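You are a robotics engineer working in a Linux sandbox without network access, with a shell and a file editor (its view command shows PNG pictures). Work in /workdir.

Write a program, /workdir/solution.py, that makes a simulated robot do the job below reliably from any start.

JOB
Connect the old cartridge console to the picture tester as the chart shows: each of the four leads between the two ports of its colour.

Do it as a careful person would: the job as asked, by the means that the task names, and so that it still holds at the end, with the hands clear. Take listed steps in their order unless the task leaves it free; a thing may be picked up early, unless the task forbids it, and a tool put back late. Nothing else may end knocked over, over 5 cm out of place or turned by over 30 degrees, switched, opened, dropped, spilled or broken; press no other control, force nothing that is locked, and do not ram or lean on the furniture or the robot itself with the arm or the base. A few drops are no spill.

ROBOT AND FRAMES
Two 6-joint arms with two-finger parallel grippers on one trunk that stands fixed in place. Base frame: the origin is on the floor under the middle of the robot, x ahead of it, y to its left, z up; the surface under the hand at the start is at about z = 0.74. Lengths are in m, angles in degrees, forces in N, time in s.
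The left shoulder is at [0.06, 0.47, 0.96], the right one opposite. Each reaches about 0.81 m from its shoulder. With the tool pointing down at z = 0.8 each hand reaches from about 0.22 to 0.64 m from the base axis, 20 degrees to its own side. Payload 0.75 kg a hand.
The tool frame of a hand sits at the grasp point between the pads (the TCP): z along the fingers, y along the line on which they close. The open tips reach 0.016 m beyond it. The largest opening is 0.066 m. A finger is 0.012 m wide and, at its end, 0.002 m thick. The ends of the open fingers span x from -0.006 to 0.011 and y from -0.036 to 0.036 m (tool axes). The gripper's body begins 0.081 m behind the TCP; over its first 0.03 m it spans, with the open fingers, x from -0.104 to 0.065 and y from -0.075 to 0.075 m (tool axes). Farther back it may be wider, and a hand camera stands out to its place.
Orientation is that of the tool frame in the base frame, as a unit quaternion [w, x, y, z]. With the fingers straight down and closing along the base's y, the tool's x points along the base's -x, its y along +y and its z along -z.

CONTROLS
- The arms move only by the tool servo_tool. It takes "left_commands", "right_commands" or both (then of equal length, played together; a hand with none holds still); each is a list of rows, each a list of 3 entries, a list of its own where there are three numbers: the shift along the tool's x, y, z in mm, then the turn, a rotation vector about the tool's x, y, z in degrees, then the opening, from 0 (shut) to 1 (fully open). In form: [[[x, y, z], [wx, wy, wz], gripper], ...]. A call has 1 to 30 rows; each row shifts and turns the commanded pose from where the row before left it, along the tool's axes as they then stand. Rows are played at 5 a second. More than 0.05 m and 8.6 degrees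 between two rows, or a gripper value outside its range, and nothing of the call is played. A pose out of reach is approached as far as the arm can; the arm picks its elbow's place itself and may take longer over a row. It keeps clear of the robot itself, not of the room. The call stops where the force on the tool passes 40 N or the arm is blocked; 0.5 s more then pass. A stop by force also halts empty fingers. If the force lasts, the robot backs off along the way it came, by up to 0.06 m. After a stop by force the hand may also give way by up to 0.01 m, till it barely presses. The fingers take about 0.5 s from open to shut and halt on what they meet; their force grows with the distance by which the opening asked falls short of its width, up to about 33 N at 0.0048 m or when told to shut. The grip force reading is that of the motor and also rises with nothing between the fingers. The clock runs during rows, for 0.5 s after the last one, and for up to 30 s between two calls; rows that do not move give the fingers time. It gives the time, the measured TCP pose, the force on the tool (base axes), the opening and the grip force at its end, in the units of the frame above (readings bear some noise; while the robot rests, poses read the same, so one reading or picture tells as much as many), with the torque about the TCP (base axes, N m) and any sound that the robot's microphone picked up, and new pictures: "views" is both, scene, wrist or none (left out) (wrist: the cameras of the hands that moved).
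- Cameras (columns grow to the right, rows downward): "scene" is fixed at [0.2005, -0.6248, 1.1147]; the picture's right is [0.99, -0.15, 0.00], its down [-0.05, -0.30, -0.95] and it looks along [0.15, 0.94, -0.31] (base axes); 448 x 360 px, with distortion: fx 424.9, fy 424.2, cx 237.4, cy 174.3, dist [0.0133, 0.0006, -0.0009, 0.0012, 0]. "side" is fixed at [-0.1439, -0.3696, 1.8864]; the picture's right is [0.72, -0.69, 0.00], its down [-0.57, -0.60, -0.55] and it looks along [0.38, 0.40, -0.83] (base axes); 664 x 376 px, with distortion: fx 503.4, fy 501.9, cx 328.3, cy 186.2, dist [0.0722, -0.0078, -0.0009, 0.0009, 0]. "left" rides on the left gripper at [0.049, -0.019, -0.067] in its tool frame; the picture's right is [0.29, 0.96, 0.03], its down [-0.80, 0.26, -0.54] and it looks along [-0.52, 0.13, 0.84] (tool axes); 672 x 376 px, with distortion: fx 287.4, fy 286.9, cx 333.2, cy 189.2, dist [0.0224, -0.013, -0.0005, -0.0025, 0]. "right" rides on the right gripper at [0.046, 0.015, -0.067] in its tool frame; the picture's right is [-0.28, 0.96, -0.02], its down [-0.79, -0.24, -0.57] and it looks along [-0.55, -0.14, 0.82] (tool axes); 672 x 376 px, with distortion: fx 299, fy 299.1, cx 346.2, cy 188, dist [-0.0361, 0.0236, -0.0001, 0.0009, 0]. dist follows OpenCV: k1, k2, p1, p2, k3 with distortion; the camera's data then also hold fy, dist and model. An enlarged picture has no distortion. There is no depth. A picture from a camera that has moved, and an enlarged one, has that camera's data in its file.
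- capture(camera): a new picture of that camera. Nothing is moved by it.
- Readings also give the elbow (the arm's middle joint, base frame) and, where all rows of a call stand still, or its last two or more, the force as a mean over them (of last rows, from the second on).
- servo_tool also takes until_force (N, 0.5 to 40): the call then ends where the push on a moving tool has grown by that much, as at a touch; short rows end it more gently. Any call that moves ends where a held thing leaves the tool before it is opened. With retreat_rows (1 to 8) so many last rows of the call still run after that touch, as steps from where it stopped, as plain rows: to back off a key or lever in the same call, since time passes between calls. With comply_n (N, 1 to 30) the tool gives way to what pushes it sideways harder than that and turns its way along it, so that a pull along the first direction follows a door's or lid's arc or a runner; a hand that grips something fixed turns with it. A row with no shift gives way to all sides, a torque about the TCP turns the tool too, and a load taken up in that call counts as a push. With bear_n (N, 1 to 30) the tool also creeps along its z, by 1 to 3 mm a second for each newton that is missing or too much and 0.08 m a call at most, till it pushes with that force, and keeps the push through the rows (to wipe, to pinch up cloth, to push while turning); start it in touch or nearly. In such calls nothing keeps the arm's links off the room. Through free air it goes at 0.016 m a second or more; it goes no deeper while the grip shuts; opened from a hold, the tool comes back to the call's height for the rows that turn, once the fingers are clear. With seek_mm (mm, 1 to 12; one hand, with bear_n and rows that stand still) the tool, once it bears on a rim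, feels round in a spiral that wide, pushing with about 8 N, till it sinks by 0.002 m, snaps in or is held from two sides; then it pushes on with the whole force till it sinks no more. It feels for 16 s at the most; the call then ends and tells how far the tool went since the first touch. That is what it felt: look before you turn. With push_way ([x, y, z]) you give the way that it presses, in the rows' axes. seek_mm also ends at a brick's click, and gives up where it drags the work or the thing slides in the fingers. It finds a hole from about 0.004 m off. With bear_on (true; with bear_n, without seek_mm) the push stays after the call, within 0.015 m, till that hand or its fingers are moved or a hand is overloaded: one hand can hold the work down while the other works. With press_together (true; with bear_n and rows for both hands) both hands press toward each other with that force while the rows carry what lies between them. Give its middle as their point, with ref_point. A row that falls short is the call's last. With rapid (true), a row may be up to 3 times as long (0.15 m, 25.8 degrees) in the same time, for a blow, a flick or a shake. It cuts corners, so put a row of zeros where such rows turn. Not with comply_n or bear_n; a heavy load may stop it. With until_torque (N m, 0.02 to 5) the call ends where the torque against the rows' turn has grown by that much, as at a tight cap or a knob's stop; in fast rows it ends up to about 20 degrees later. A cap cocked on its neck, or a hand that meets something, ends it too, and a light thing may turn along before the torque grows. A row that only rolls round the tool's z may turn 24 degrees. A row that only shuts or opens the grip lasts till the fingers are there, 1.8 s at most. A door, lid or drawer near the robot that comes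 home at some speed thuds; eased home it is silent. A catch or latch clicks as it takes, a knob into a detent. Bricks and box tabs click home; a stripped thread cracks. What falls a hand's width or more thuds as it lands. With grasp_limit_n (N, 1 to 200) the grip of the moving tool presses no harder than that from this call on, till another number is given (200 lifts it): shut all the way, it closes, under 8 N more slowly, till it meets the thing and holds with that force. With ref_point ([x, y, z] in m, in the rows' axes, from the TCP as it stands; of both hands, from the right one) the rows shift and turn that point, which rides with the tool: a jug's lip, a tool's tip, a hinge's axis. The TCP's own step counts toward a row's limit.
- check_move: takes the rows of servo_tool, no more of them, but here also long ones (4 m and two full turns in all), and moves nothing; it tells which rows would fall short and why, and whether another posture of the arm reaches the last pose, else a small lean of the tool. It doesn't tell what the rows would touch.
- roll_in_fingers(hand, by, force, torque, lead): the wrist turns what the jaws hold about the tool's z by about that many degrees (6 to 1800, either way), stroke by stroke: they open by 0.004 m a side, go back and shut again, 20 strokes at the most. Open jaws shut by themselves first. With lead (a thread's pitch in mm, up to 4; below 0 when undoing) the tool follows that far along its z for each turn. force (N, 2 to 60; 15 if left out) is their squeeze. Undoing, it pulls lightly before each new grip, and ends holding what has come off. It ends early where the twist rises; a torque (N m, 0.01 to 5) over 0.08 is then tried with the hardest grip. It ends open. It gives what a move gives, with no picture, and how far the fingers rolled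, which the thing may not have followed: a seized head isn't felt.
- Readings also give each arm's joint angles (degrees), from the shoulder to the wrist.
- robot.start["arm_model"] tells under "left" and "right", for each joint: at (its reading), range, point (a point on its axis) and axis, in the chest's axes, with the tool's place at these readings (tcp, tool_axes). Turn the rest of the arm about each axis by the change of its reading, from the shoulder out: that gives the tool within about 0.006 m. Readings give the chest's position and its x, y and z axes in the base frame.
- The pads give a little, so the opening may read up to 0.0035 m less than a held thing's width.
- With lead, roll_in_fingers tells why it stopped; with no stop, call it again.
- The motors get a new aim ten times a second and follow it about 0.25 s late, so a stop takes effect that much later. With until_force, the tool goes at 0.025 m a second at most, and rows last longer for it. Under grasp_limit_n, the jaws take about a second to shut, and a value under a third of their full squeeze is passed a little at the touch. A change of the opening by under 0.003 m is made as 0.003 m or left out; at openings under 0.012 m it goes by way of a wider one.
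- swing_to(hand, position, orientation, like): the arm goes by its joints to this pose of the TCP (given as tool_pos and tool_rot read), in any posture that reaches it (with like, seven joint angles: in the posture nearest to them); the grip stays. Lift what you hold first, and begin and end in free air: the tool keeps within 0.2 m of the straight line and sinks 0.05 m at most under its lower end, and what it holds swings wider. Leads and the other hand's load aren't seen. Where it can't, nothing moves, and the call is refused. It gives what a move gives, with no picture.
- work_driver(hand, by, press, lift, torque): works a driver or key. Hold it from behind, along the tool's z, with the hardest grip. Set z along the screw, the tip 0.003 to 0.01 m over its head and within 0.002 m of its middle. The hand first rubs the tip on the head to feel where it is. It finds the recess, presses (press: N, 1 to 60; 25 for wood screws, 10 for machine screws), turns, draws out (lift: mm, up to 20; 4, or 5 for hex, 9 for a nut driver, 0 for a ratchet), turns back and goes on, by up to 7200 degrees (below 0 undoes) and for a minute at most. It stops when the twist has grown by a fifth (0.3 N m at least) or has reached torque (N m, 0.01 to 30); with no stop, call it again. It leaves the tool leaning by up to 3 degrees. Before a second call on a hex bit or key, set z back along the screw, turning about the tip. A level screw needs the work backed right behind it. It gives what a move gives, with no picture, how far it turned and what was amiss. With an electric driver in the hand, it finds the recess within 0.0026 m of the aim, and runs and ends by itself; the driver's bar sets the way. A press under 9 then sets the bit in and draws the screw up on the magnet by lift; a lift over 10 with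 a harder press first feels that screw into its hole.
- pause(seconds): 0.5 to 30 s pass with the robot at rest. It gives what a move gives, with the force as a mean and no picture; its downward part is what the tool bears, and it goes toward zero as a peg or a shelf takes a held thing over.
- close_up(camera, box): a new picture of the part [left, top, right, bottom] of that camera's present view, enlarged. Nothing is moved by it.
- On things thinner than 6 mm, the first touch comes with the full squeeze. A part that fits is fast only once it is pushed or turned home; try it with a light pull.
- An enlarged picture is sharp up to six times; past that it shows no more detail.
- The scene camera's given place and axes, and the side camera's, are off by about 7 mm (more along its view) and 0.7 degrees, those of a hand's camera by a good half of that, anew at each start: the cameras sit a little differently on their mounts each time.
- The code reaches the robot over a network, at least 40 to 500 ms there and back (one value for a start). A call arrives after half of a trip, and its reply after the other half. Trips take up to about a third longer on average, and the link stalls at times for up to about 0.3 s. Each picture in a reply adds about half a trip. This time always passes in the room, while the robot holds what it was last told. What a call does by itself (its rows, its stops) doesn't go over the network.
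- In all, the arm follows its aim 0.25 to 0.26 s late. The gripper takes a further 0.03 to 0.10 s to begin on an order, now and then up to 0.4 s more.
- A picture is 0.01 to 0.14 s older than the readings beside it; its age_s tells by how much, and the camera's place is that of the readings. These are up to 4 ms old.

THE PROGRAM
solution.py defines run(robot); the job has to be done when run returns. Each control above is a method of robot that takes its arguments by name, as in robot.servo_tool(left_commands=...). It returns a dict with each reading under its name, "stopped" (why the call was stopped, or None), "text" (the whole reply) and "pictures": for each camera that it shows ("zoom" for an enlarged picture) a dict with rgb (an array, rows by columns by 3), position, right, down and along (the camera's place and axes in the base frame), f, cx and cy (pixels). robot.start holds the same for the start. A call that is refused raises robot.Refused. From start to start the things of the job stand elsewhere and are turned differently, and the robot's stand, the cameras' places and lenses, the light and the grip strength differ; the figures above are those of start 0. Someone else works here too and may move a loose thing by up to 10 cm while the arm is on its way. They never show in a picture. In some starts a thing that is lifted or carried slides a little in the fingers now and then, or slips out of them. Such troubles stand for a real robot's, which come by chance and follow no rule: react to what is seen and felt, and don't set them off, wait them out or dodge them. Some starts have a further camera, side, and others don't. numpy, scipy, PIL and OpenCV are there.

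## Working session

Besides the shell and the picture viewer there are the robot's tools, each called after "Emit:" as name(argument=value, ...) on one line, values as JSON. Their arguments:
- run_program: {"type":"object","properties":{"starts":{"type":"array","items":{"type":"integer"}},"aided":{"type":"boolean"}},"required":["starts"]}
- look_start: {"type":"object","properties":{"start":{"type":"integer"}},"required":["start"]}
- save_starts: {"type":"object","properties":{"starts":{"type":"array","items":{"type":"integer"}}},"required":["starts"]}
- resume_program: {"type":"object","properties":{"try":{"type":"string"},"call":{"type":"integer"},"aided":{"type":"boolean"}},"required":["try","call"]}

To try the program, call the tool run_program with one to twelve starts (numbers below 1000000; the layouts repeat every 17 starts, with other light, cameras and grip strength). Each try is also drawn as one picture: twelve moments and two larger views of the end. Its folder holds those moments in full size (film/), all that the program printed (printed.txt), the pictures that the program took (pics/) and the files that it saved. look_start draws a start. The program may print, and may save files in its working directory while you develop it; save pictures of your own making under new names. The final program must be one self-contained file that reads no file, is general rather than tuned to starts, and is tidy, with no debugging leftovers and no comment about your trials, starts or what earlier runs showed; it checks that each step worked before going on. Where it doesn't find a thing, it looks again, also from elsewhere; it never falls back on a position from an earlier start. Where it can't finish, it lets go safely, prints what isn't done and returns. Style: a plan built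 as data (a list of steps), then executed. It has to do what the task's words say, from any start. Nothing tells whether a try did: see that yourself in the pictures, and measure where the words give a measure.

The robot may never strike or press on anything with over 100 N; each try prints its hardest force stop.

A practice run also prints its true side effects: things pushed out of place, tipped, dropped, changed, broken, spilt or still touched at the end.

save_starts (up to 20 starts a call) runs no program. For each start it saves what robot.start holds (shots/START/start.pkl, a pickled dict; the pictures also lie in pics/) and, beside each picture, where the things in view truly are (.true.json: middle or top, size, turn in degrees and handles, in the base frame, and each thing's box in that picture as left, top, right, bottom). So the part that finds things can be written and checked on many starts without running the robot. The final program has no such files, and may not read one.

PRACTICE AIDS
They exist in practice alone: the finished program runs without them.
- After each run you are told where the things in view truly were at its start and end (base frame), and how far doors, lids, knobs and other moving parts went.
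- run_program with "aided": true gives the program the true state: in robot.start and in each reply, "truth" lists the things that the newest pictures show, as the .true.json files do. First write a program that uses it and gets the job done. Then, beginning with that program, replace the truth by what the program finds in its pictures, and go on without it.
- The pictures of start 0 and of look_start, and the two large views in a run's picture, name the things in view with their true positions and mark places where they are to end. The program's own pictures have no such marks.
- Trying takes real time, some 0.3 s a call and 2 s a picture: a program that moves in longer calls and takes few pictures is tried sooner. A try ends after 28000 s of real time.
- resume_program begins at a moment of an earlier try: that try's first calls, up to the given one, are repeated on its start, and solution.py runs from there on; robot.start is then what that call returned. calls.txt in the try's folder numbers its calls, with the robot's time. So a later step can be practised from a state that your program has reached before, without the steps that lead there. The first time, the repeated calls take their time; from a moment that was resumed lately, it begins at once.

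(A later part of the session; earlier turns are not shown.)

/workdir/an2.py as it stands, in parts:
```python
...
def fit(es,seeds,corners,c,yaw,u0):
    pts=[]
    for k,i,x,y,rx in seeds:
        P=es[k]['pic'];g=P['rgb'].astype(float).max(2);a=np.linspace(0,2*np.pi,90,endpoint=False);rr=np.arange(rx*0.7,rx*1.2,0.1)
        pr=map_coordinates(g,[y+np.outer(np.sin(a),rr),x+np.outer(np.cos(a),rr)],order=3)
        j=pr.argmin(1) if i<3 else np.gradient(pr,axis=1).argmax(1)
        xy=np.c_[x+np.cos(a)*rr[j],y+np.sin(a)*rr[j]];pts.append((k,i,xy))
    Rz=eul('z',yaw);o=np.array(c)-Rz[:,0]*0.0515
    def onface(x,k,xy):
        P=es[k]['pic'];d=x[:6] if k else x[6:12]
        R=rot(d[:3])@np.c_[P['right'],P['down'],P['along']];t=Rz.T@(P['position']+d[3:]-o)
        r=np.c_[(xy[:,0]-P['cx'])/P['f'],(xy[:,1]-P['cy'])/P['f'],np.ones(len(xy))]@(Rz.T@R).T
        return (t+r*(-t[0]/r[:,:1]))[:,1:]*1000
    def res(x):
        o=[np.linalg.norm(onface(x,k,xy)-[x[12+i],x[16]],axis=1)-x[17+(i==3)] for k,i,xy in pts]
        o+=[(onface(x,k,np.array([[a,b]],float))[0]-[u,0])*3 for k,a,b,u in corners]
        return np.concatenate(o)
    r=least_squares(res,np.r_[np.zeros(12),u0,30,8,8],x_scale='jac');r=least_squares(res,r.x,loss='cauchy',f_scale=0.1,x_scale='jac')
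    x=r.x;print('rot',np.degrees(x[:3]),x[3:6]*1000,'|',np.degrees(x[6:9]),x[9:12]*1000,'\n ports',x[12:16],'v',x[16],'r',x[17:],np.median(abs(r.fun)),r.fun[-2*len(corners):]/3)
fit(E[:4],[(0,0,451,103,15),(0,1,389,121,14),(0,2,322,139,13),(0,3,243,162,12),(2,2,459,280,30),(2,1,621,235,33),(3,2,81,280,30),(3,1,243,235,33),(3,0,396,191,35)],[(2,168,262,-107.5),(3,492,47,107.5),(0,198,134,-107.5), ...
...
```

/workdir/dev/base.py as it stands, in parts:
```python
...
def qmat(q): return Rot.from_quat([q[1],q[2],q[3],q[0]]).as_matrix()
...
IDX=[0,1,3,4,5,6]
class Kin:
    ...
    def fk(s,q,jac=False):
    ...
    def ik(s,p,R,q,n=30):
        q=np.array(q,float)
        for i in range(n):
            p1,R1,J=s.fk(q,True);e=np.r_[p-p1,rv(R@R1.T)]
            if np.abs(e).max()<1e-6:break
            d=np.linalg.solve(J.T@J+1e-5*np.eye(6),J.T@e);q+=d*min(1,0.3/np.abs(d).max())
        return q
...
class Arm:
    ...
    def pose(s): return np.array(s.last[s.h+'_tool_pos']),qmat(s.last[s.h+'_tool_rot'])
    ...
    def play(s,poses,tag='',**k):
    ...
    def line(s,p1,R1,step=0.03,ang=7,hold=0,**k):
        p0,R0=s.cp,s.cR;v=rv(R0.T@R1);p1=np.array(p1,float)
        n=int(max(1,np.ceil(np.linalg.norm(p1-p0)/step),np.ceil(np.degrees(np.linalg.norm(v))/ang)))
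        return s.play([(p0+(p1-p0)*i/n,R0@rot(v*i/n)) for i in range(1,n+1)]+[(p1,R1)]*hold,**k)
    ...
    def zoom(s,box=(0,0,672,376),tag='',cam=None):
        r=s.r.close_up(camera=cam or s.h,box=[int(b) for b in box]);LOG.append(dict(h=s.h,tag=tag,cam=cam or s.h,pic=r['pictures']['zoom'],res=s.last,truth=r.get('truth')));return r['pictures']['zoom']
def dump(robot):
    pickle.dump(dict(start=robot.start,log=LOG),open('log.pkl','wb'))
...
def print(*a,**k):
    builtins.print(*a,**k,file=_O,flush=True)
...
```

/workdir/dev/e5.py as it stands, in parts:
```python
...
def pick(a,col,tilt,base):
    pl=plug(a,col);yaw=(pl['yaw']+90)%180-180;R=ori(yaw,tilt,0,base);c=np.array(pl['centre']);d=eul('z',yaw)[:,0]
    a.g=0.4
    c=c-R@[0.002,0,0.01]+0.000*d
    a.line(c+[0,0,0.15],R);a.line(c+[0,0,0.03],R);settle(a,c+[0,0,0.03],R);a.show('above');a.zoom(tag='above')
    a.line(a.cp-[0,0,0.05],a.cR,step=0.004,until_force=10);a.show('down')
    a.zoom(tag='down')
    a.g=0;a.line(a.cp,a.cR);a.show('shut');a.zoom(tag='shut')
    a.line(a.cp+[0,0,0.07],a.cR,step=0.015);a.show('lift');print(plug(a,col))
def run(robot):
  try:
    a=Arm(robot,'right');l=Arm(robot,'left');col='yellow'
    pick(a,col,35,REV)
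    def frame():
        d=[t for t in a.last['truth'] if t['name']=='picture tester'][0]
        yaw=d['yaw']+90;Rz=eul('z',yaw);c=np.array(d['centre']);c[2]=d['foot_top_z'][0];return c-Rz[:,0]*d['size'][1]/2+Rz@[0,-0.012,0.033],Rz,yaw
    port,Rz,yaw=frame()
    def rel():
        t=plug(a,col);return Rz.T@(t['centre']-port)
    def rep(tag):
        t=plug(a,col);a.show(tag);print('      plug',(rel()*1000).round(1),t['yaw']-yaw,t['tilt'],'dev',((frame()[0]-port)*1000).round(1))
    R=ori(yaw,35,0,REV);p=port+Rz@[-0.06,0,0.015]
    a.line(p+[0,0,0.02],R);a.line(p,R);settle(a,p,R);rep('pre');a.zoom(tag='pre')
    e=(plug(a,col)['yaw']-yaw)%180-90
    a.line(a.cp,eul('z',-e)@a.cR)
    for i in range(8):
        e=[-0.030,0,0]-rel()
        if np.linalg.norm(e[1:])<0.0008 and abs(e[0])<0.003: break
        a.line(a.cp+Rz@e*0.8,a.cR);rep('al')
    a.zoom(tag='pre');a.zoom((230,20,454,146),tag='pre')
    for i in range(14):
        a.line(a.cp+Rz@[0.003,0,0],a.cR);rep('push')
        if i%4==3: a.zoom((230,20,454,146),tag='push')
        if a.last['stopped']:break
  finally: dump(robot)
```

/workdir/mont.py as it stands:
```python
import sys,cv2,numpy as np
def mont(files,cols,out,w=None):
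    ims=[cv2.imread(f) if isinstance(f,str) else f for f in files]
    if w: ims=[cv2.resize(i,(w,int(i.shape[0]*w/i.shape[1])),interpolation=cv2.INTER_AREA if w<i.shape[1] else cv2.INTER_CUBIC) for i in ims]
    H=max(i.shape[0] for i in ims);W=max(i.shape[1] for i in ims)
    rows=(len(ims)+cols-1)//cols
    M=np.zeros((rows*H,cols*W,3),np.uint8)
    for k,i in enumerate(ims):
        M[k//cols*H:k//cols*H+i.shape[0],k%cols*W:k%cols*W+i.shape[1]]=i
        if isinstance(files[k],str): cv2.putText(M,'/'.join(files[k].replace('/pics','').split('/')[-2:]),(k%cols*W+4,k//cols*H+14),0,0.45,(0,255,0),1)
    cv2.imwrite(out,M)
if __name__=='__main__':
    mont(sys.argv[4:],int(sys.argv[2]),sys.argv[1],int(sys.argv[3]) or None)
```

View /workdir/v/a.png

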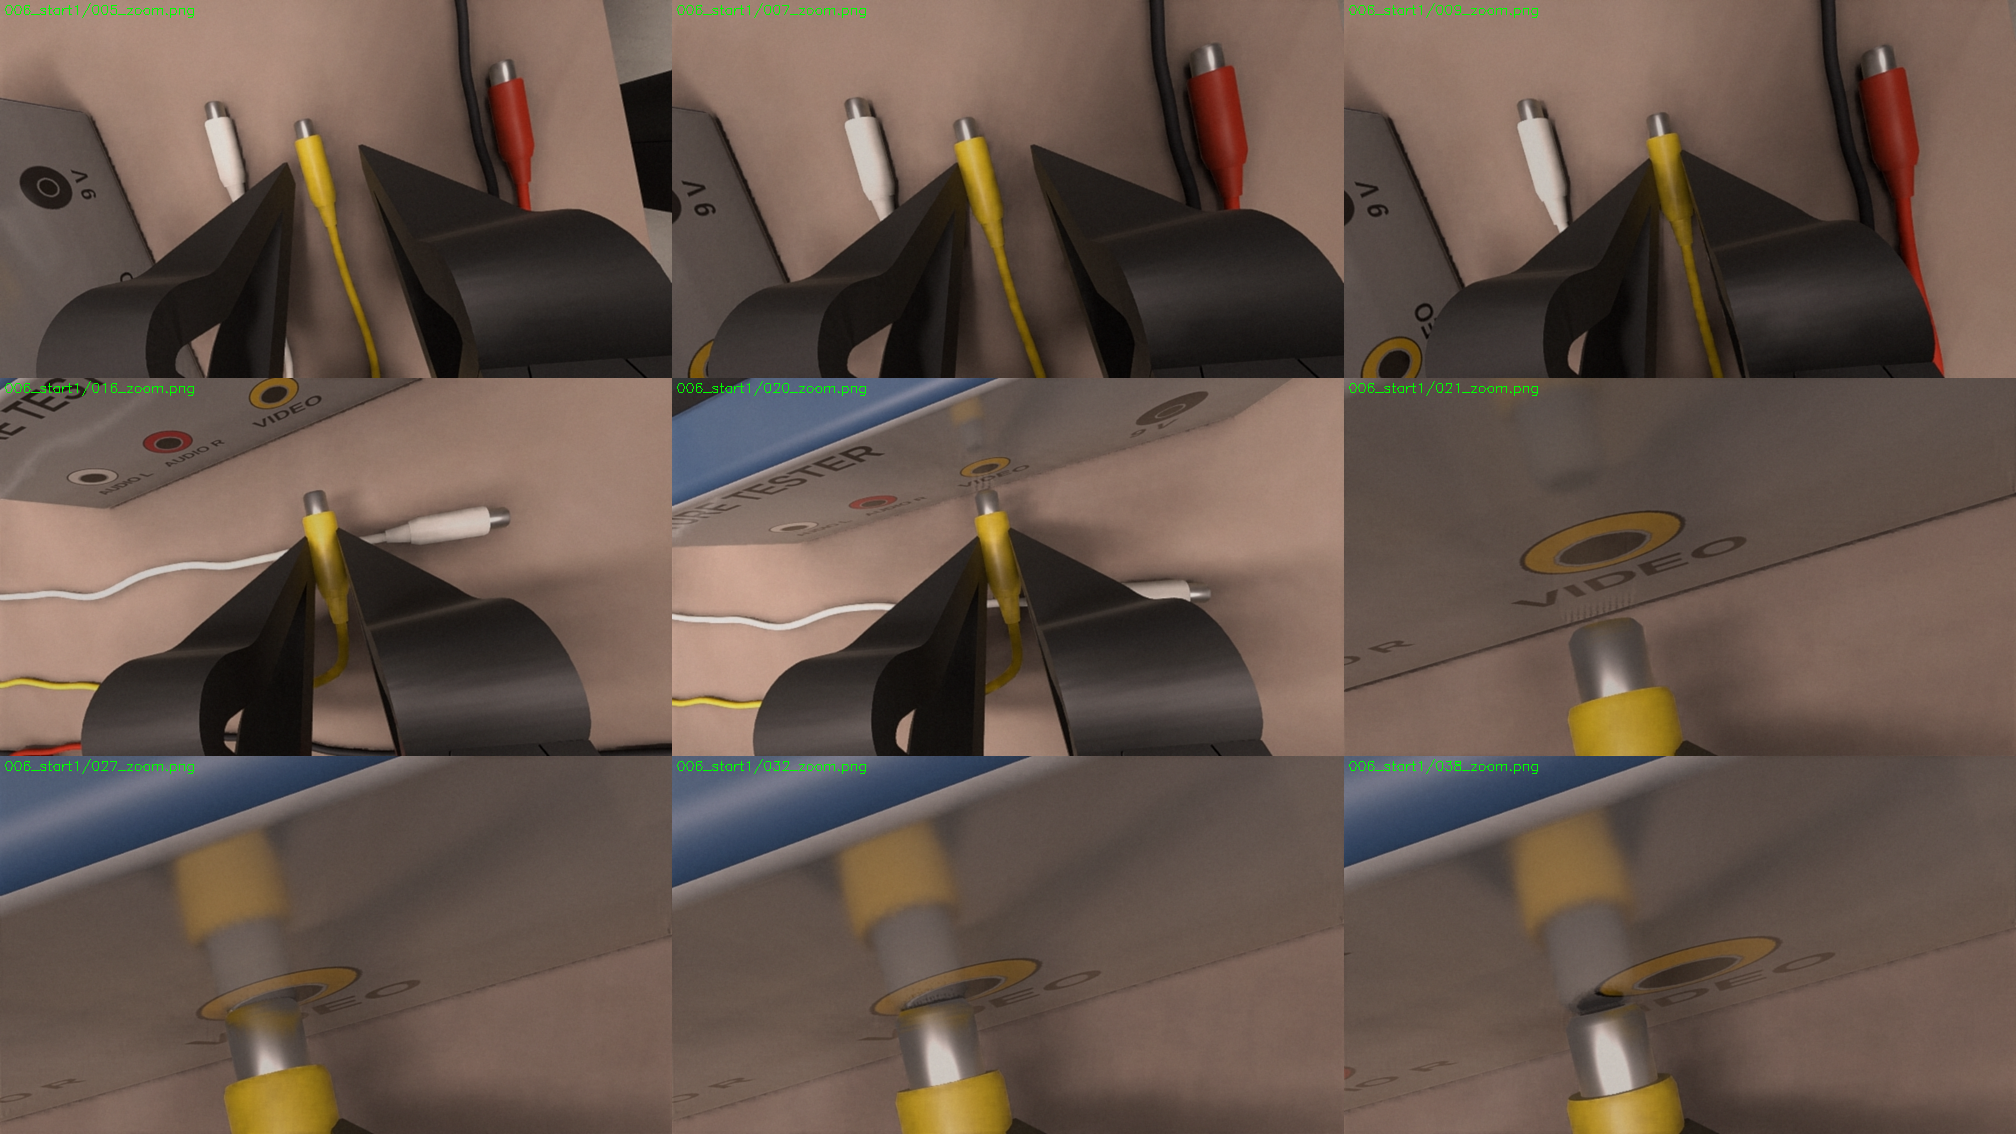

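```bash
cd /workdir; python3 - <<'E'
s=open('an2.py').read()
s=s.replace("return np.concatenate(o)","o+=[x[:12]*20,(x[17:]-8.9)*10]\n        return np.concatenate(o)").replace("np.zeros(12),u0,30","np.zeros(12),u0,38").replace("r.fun[-2*len(corners):]/3","r.fun[-14-2*len(corners):-14]/3")
open('an2.py','w').write(s)
E
python3 an2.py; cat > an1.py <<'E'
exec(open('dev/base.py').read())
D=pickle.load(open(f'runs/006_start1/log.pkl','rb'));k=Kin(D['start'],'right');X=[];Y=[]
for e in D['log']:
    r=e['res']
    if 'cq' in e and r['t']>15:
        qr=np.radians(np.array(r['right_joint angles'])[IDX]);q=k.ik(np.array(r['right_tool_pos']),qmat(r['right_tool_rot']),qr)
        p,R,J=k.fk(qr,True);Y.append(J.T@np.r_[r['right_contact_force'],r['right_ft_torque']]);X.append(q-e['cq'])
X=np.array(X);Y=np.array(Y)
for j in range(6): print(j,np.polyfit(X[:,j],Y[:,j],1),np.corrcoef(X[:,j],Y[:,j])[0,1],Y[-3:,j])
E
python3 an1.py
```

```text
rot [-0. -0. -0.] [ 128.2712    0.0243 -101.7998] | [-0. -0.  0.] [ 158.228     0.0035 -139.7997] 
 ports [-1.7729 -1.773  -1.7731 -5.522 ] v 8.700458688966755 r [8.9 8.9] 1.480778718843112e-05 [ 107.6011    0.     -107.3984    0.      103.8523    0.     -111.1472    0.    ]
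rot [-1.7035  1.448   1.8736] [-12.0532   2.2775   3.2872] | [-2.5438  1.2954  0.6167] [-12.1213   5.6856   5.0283] 
 ports [-68.3663 -27.6566  12.677   72.5031] v 33.478343614851184 r [8.8982 8.9692] 0.05234081409954339 [ 0.3837 -0.0082  2.6146 -1.138  -0.0021  0.007  -0.0014  0.6016]
0 [71.0679 -0.3517] 0.982378575650579 [2.9479 3.1748 3.4212]
1 [109.7539   1.153 ] 0.556004576938578 [0.0058 0.9955 2.1688]
2 [189.4708   0.3433] 0.9574090945768355 [6.7605 6.9056 8.1199]
3 [70.5941 -0.6627] 0.7949664488885274 [1.8172 1.8484 2.1083]
4 [141.8149   0.2005] 0.8216379575891102 [3.5656 3.345  3.6561]
5 [5.2142 0.0612] 0.8800058667443619 [0.226  0.1609 0.1694]
```

Emit:
save_starts(starts=[17,26,43,60,30,47,20,900011])

```text
shots/17: start.pkl, pics/000_scene.true.json, pics/000_right.true.json, pics/000_left.true.json, pics/000_side.true.json
shots/26: start.pkl, pics/000_scene.true.json, pics/000_right.true.json, pics/000_left.true.json, pics/000_side.true.json
shots/43: start.pkl, pics/000_scene.true.json, pics/000_right.true.json, pics/000_left.true.json, pics/000_side.true.json
shots/60: start.pkl, pics/000_scene.true.json, pics/000_right.true.json, pics/000_left.true.json, pics/000_side.true.json
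shots/30: start.pkl, pics/000_scene.true.json, pics/000_right.true.json, pics/000_left.true.json, pics/000_side.true.json
shots/47: start.pkl, pics/000_scene.true.json, pics/000_right.true.json, pics/000_left.true.json, pics/000_side.true.json
shots/20: start.pkl, pics/000_scene.true.json, pics/000_right.true.json, pics/000_left.true.json, pics/000_side.true.json
shots/900011: start.pkl, pics/000_scene.true.json, pics/000_right.true.json, pics/000_left.true.json, pics/000_side.true.json
```

```bash
cd /workdir; cat > dump.py <<'E'
import json,pickle,glob,numpy as np,sys
for s in map(int,sys.argv[1:]):
    st=pickle.load(open(f'shots/{s}/start.pkl','rb'))
    T={}
    for f in sorted(glob.glob(f'shots/{s}/pics/*.true.json')):
        for t in json.load(open(f))['things']:
            T[(t['name'],tuple(t['centre']))]=t
    print(s,s%17,list(st['pictures']),[(T[k]['centre'],T[k].get('size')[0],T[k].get('yaw')) for k in sorted(T) if k[0] in('red plug','picture tester','old cartridge console')])
E
python3 dump.py 0 17 9 26 43 60 13 30 47 3 20 900011; python3 mont.py v/a.png 4 500 shots/{9,26,43,60,30,47}/pics/000_{left,right}.png
```

```text
0 0 ['scene', 'right', 'left', 'side'] [([0.465, 0.316, 0.786], 0.215, -82.0), ([0.465, -0.009, 0.782], 0.215, -83.0), ([0.255, -0.126, 0.745], 0.012, 0.0), ([0.259, 0.441, 0.745], 0.012, 0.0)]
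17 0 ['scene', 'right', 'left', 'side'] [([0.465, 0.316, 0.786], 0.215, -82.0), ([0.465, -0.009, 0.782], 0.215, -83.0), ([0.255, -0.126, 0.745], 0.012, 0.0), ([0.259, 0.441, 0.745], 0.012, 0.0)]
9 9 ['scene', 'right', 'left', 'side'] [([0.467, 0.111, 0.777], 0.218, -95.0), ([0.434, -0.165, 0.773], 0.218, -95.0), ([0.19, -0.33, 0.736], 0.012, -7.0), ([0.254, 0.234, 0.736], 0.012, -6.0)]
26 9 ['scene', 'right', 'left', 'side'] [([0.467, 0.111, 0.777], 0.218, -95.0), ([0.434, -0.165, 0.773], 0.218, -95.0), ([0.19, -0.33, 0.736], 0.012, -7.0), ([0.254, 0.234, 0.736], 0.012, -6.0)]
43 9 ['scene', 'right', 'left', 'side'] [([0.467, 0.111, 0.777], 0.218, -95.0), ([0.434, -0.165, 0.773], 0.218, -95.0), ([0.19, -0.33, 0.736], 0.012, -6.0), ([0.254, 0.234, 0.736], 0.012, -6.0)]
60 9 ['scene', 'right', 'left', 'side'] [([0.467, 0.111, 0.777], 0.218, -95.0), ([0.434, -0.165, 0.773], 0.218, -95.0), ([0.19, -0.33, 0.736], 0.012, -7.0), ([0.254, 0.234, 0.736], 0.012, -6.0)]
13 13 ['scene', 'right', 'left', 'side'] [([0.468, 0.116, 0.793], 0.216, -113.0), ([0.442, -0.15, 0.789], 0.216, -99.0), ([0.233, -0.325, 0.752], 0.012, -3.0), ([0.26, 0.241, 0.752], 0.012, -3.0)]
30 13 ['scene', 'right', 'left', 'side'] [([0.468, 0.116, 0.793], 0.216, -113.0), ([0.442, -0.15, 0.789], 0.216, -99.0), ([0.233, -0.325, 0.752], 0.012, -3.0), ([0.26, 0.241, 0.752], 0.012, -3.0)]
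47 13 ['scene', 'right', 'left', 'side'] [([0.468, 0.116, 0.793], 0.216, -113.0), ([0.442, -0.15, 0.789], 0.216, -99.0), ([0.233, -0.325, 0.752], 0.012, -3.0), ([0.26, 0.241, 0.752], 0.012, -3.0)]
3 3 ['scene', 'right', 'left', 'side'] [([0.458, 0.051, 0.787], 0.209, -92.0), ([0.445, -0.195, 0.783], 0.209, -83.0), ([0.221, -0.318, 0.748], 0.011, -4.0), ([0.256, 0.247, 0.748], 0.011, -4.0)]
20 3 ['scene', 'right', 'left', 'side'] [([0.458, 0.051, 0.787], 0.209, -92.0), ([0.445, -0.195, 0.783], 0.209, -83.0), ([0.221, -0.318, 0.748], 0.011, -4.0), ([0.256, 0.247, 0.748], 0.011, -4.0)]
900011 14 ['scene', 'right', 'left', 'side'] [([0.513, 0.213, 0.779], 0.209, -81.0), ([0.484, -0.059, 0.774], 0.209, -90.0), ([0.293, 0.279, 0.739], 0.011, 6.0), ([0.354, -0.277, 0.739], 0.011, 4.0)]
```

View /workdir/v/a.png

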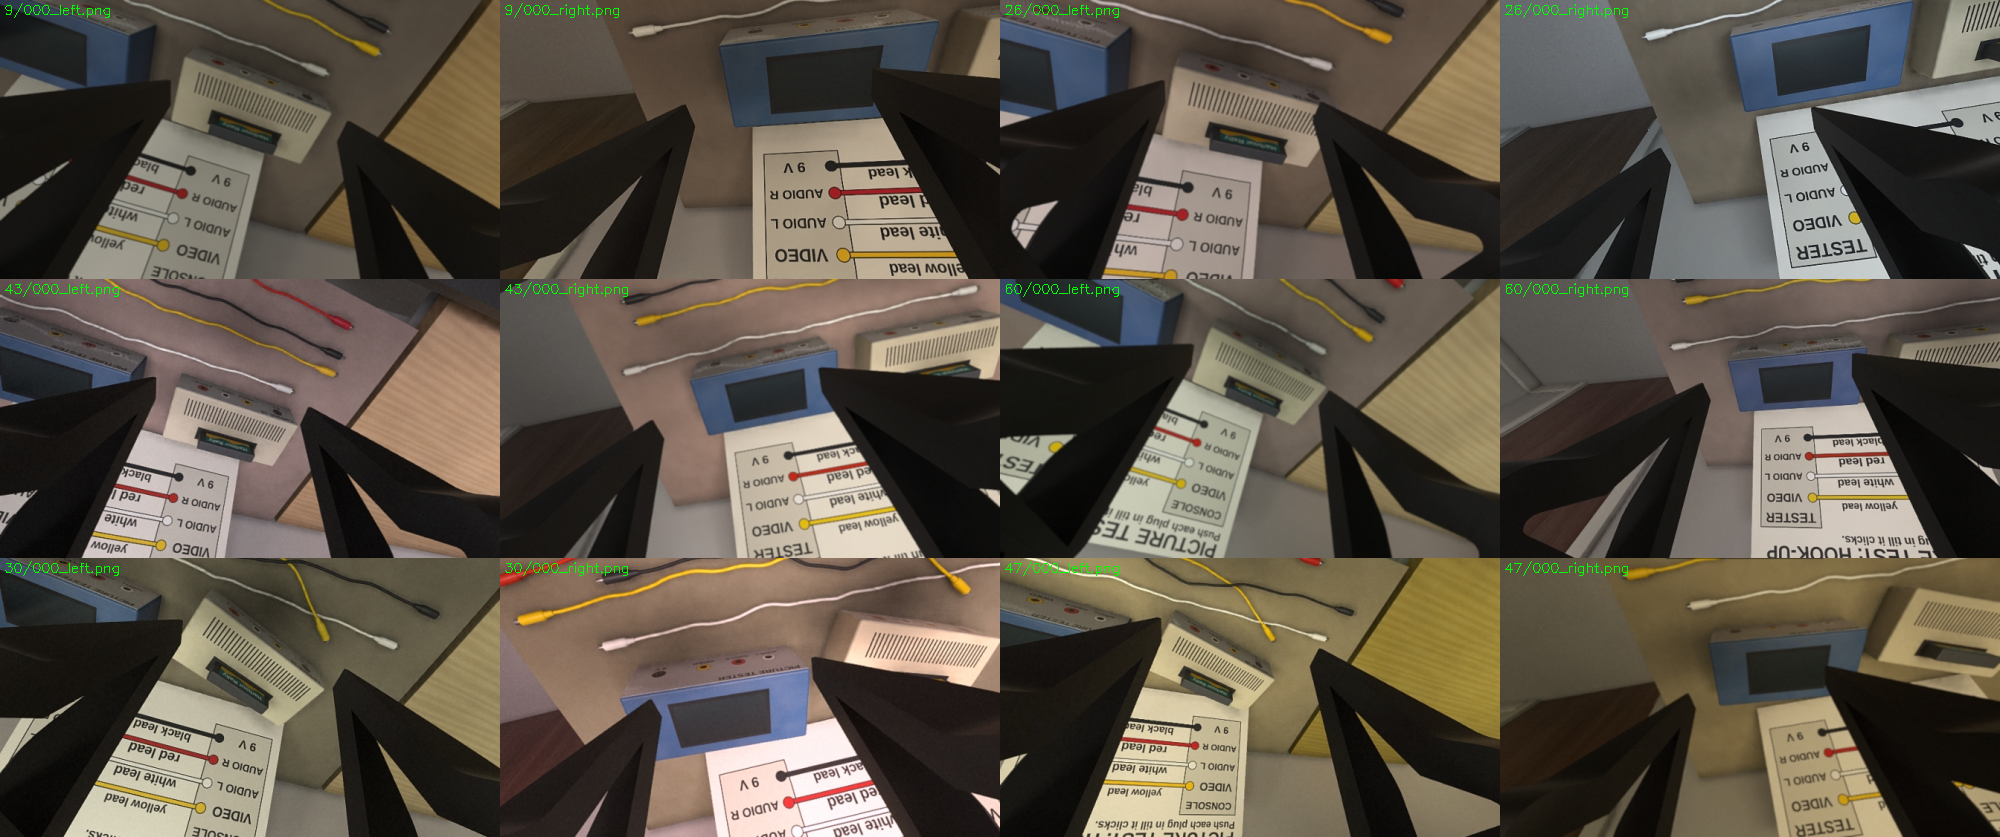

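```bash
cd /workdir; python3 - <<'E'
s=open('an2.py').read()
s=s.replace("x[:12]*20,","x[:12]*W[0],").replace("    r=least_squares(res,np.r_[np.zeros(12),u0,38,8,8],x_scale='jac');","    W=[3000];r=least_squares(res,np.r_[np.zeros(12),u0,38,8,8],x_scale='jac');W[0]=1;").replace("for k,i,xy in pts]\n","for k,i,xy in pts]\n",1)
s+="""
"""
s=s.replace("    def res(x):","    print([onface(np.zeros(12),k,xy).mean(0).round(0) for k,i,xy in pts],[onface(np.zeros(12),k,np.array([[a,b]],float)).round(0) for k,a,b,u in corners])\n    def res(x):")
open('an2.py','w').write(s)
E
python3 an2.py
```

```text
[array([61., 45.]), array([25., 44.]), array([-17.,  44.]), array([-71.,  45.]), array([-15.,  43.]), array([27., 43.]), array([-15.,  43.]), array([27., 43.]), array([63., 43.])] [array([[-99.,  13.]]), array([[94., 14.]]), array([[-103.,   14.]]), array([[93., 15.]])]
rot [-0.0015  0.0846  0.0188] [-9.0823  1.1825 -4.6325] | [0.0159 0.1047 0.0398] [-8.4121  3.135  -4.7163] 
 ports [ 68.0639  29.3397 -14.8113 -70.948 ] v 34.240750247610556 r [8.7831 8.7026] 0.24717048080173498 [ 2.3783  1.6453 -5.1477  2.5106  2.224   1.9783 -5.8719  3.2145]
[array([-69.,  39.]), array([-31.,  41.]), array([ 5., 43.]), array([60., 46.]), array([-71.,  39.]), array([ 3., 41.]), array([ 3., 42.])] [array([[-106.,    7.]]), array([[88., 15.]]), array([[-103.,    8.]]), array([[92., 18.]])]
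rot [  1.0001 -68.0676  15.0993] [ 141.8333  -67.4975 -100.3897] | [-0.8977 -0.2906  0.6764] [ 170.3655  -64.8559 -135.7637] 
 ports [-107.4672 -107.4214 -107.3776 -107.3149] v 0.027243759734363198 r [0.0108 0.0097] 0.0018016535154186135 [   0.0049   -0.0007 -214.8587    0.0162   -0.0049   -0.0096 -214.7772   -0.0036]
```

```bash
cd /workdir; python3 - <<'E'
s=open('dev/e5.py').read()
i=s.index("    for i in range(14):")
s=s[:i]+"""    for k in range(2):
        way=(a.cR.T@Rz[:,0]).tolist()
        a.play([(a.cp,a.cR)]*10,bear_n=18,seek_mm=5,push_way=way);rep('seek');print(a.last['text'].split('chest position')[0].split('right_elbow')[1]);a.zoom((230,20,454,146),tag='push')
        a.cp,a.cR=a.pose()
        if rel()[0]>-0.018:break
    a.g=0.35;a.line(a.cp,a.cR);rep('open');a.zoom((230,20,454,146),tag='open')
    a.line(a.cp-Rz[:,0]*0.03+[0,0,0.01],a.cR);rep('back');a.zoom(tag='back');a.zoom((200,0,424,126),tag='back')
  finally: dump(robot)
"""
s=s.replace("+0.000*d","-0.005*d").replace("[0,-0.012,0.033]","[0,-0.0115,0.034]")
open('dev/e6.py','w').write(s)
E
cat dev/base.py dev/e6.py > solution.py
```

```text
(no output)
```

Emit:
run_program(starts=[1], aided=true)

```text
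start 1: the program ran to its end; ended at 60 s after 32 calls; force stops 0; side effects: none; picture: runs/008_start1/film.png
truly, at the start (base frame, m): red lead middle [0.337, 0.176, 0.748]; red plug middle [0.361, 0.457, 0.75], turned -6.0 degrees; red plug middle [0.308, -0.104, 0.75], turned -5.0 degrees; black lead middle [0.334, 0.035, 0.748]; black plug middle [0.38, 0.313, 0.75], turned -19.0 degrees; black plug middle [0.307, -0.247, 0.75], turned -5.0 degrees; yellow lead middle [0.406, 0.172, 0.747]; yellow plug middle [0.426, 0.455, 0.75], turned -4.0 degrees; yellow plug middle [0.387, -0.111, 0.75], turned -4.0 degrees; white lead middle [0.454, 0.149, 0.747]; white plug middle [0.485, 0.431, 0.75], turned -6.0 degrees; white plug middle [0.423, -0.133, 0.75], turned -6.0 degrees; picture tester middle [0.535, -0.07, 0.786], turned -89.0 degrees; old cartridge console middle [0.546, 0.247, 0.791], turned -87.0 degrees
truly, at the end (base frame, m): red lead middle [0.337, 0.176, 0.748]; red plug middle [0.361, 0.457, 0.75], turned -6.0 degrees; red plug middle [0.308, -0.104, 0.75], turned -5.0 degrees; black lead middle [0.334, 0.035, 0.748]; black plug middle [0.38, 0.313, 0.75], turned -19.0 degrees; black plug middle [0.307, -0.247, 0.75], turned -5.0 degrees; yellow lead middle [0.404, 0.154, 0.747]; yellow plug middle [0.425, 0.436, 0.75], turned -4.0 degrees; yellow plug middle [0.459, -0.091, 0.751], turned 65.0 degrees; white lead middle [0.454, 0.149, 0.747]; white plug middle [0.485, 0.431, 0.75], turned -6.0 degrees; white plug middle [0.423, -0.133, 0.75], turned -6.0 degrees; picture tester middle [0.536, -0.07, 0.786], turned -90.0 degrees; wiring chart middle [0.728, 0.09, 0.888], turned -92.0 degrees; old cartridge console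 middle [0.546, 0.247, 0.791], turned -87.0 degrees; video board leaflet middle [0.593, -0.136, 0.536], turned -2.0 degrees
```

```bash
cd /workdir; d=$(ls -d runs/* | tail -1); sed -n '/^pre/,$p' $d/out.txt| sed 's/ q \[[^]]*\]//; s/  */ /g'  | cut -c1-450; f=($d/pics/*zoom.png); python3 mont.py v/a.png 2 0 ${f[@]:5}
```

```text
pre t 17.6 p [ 0.4232 -0.0849 0.7912] dp [-1.6 -0.8 -0.1] dq [-0.09 -0.29 0.32 0.83 -0.28 -0.99] F [-0.3, 0.3, -0.4] w 0.0097 gf 33.3 
 plug [-54.8 -6.6 0. ] 86.0 90 dev [0. 0. 0.]
al t 19.4 p [ 0.4436 -0.0796 0.7981] dp [-1.7 0.4 2.8] dq [ 0.03 -0.67 0.63 0.17 -0.54 -0.49] F [-1.9, -3.2, 1.1] w 0.0097 gf 32.8 
 plug [-34.7 0. 8. ] 93.0 91 dev [0. 0. 0.]
al t 20.2 p [ 0.4465 -0.0794 0.7919] dp [-2.6 0.5 3. ] dq [ 0.14 -0.64 0.42 0.72 -0.07 -0.77] F [-2.1, -2.3, 1.6] w 0.0097 gf 32.7 
 plug [-31.7 -0. 1. ] 92.0 91 dev [0. 0. 0.]
al t 21.1 p [ 0.447 -0.0794 0.7915] dp [-3.5 0.5 3.4] dq [ 0.22 -0.77 0.59 0.68 -0.05 -0.65] F [-2.1, -3.2, 0.6] w 0.0097 gf 33.2 
 plug [-30.7 -0.1 1. ] 92.0 91 dev [0. 0. 0.]
al t 21.9 p [ 0.4475 -0.0797 0.7899] dp [-3.6 0.1 2.6] dq [ 0.18 -0.75 0.75 0.51 -0.25 -0.68] F [-1.4, -2.5, 1.5] w 0.0097 gf 33.1 
 plug [-30.7 -0.1 -1. ] 92.0 91 dev [0. 0. 0.]
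al t 22.7 p [ 0.4484 -0.0793 0.7905] dp [-3.2 0.5 2.4] dq [ 0.22 -0.69 0.78 0.02 -0.37 -0.08] F [-1.6, -2.1, 1.7] w 0.0097 gf 33.4 
 plug [-28.7 -0.1 0. ] 93.0 91 dev [0. 0. 0.]
EXTRA {'the right tool went since the first touch': [0.0005, 0.0007, 0.0001]}
seek t 40.6 p [ 0.4544 -0.0771 0.7898] dp [2.8 2.7 1.7] dq [-0.38 0.72 -2.83 5.16 2.13 -5.89] F [-7.3, -5.9, -4.6] w 0.0097 gf 33.2 
 plug [-23.7 1.8 0. ] 103.0 94 dev [0. 0. 0.]
: [0.2049, -0.2721, 1.143]
right joints allow a turn about the tool's z of: [270.0, -70.0]
the right tool went since the first touch: [0.0005, 0.0007, 0.0001]

EXTRA {'the right tool went since the first touch': [0.0003, 0.0003, 0.0008]}
seek t 57.7 p [ 0.4548 -0.0769 0.7914] dp [0.4 0.2 1.6] dq [-0. 0.14 -0.88 1.3 1.17 -1.39] F [-6.1, -6.1, -5.8] w 0.0097 gf 33.0 
 plug [-23.7 1.8 1. ] 97.0 93 dev [0.8 0.9 0. ]
: [0.205, -0.272, 1.1423]
right joints allow a turn about the tool's z of: [270.0, -70.0]
the right tool went since the first touch: [0.0003, 0.0003, 0.0008]

open t 58.9 p [ 0.4623 -0.0748 0.7995] dp [7.5 2.1 8.1] dq [-0.56 -0.41 -0.71 -0.15 -0.46 -1.31] F [0.1, 0.7, -2.3] w 0.0228 gf 0.0 
 plug [-24.9 -8.2 -28. ] 64.0 88 dev [0.8 0.9 0. ]
back t 60.0 p [ 0.4365 -0.0711 0.8136] dp [11.7 6.3 12.2] dq [-0.81 -0.43 -1.48 -0.22 -0.89 -1.45] F [2.7, 4.4, -2.0] w 0.0228 gf 0.0 
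 plug [-24.9 -8.2 -28. ] 64.0 88 dev [0.8 0.9 0. ]
```

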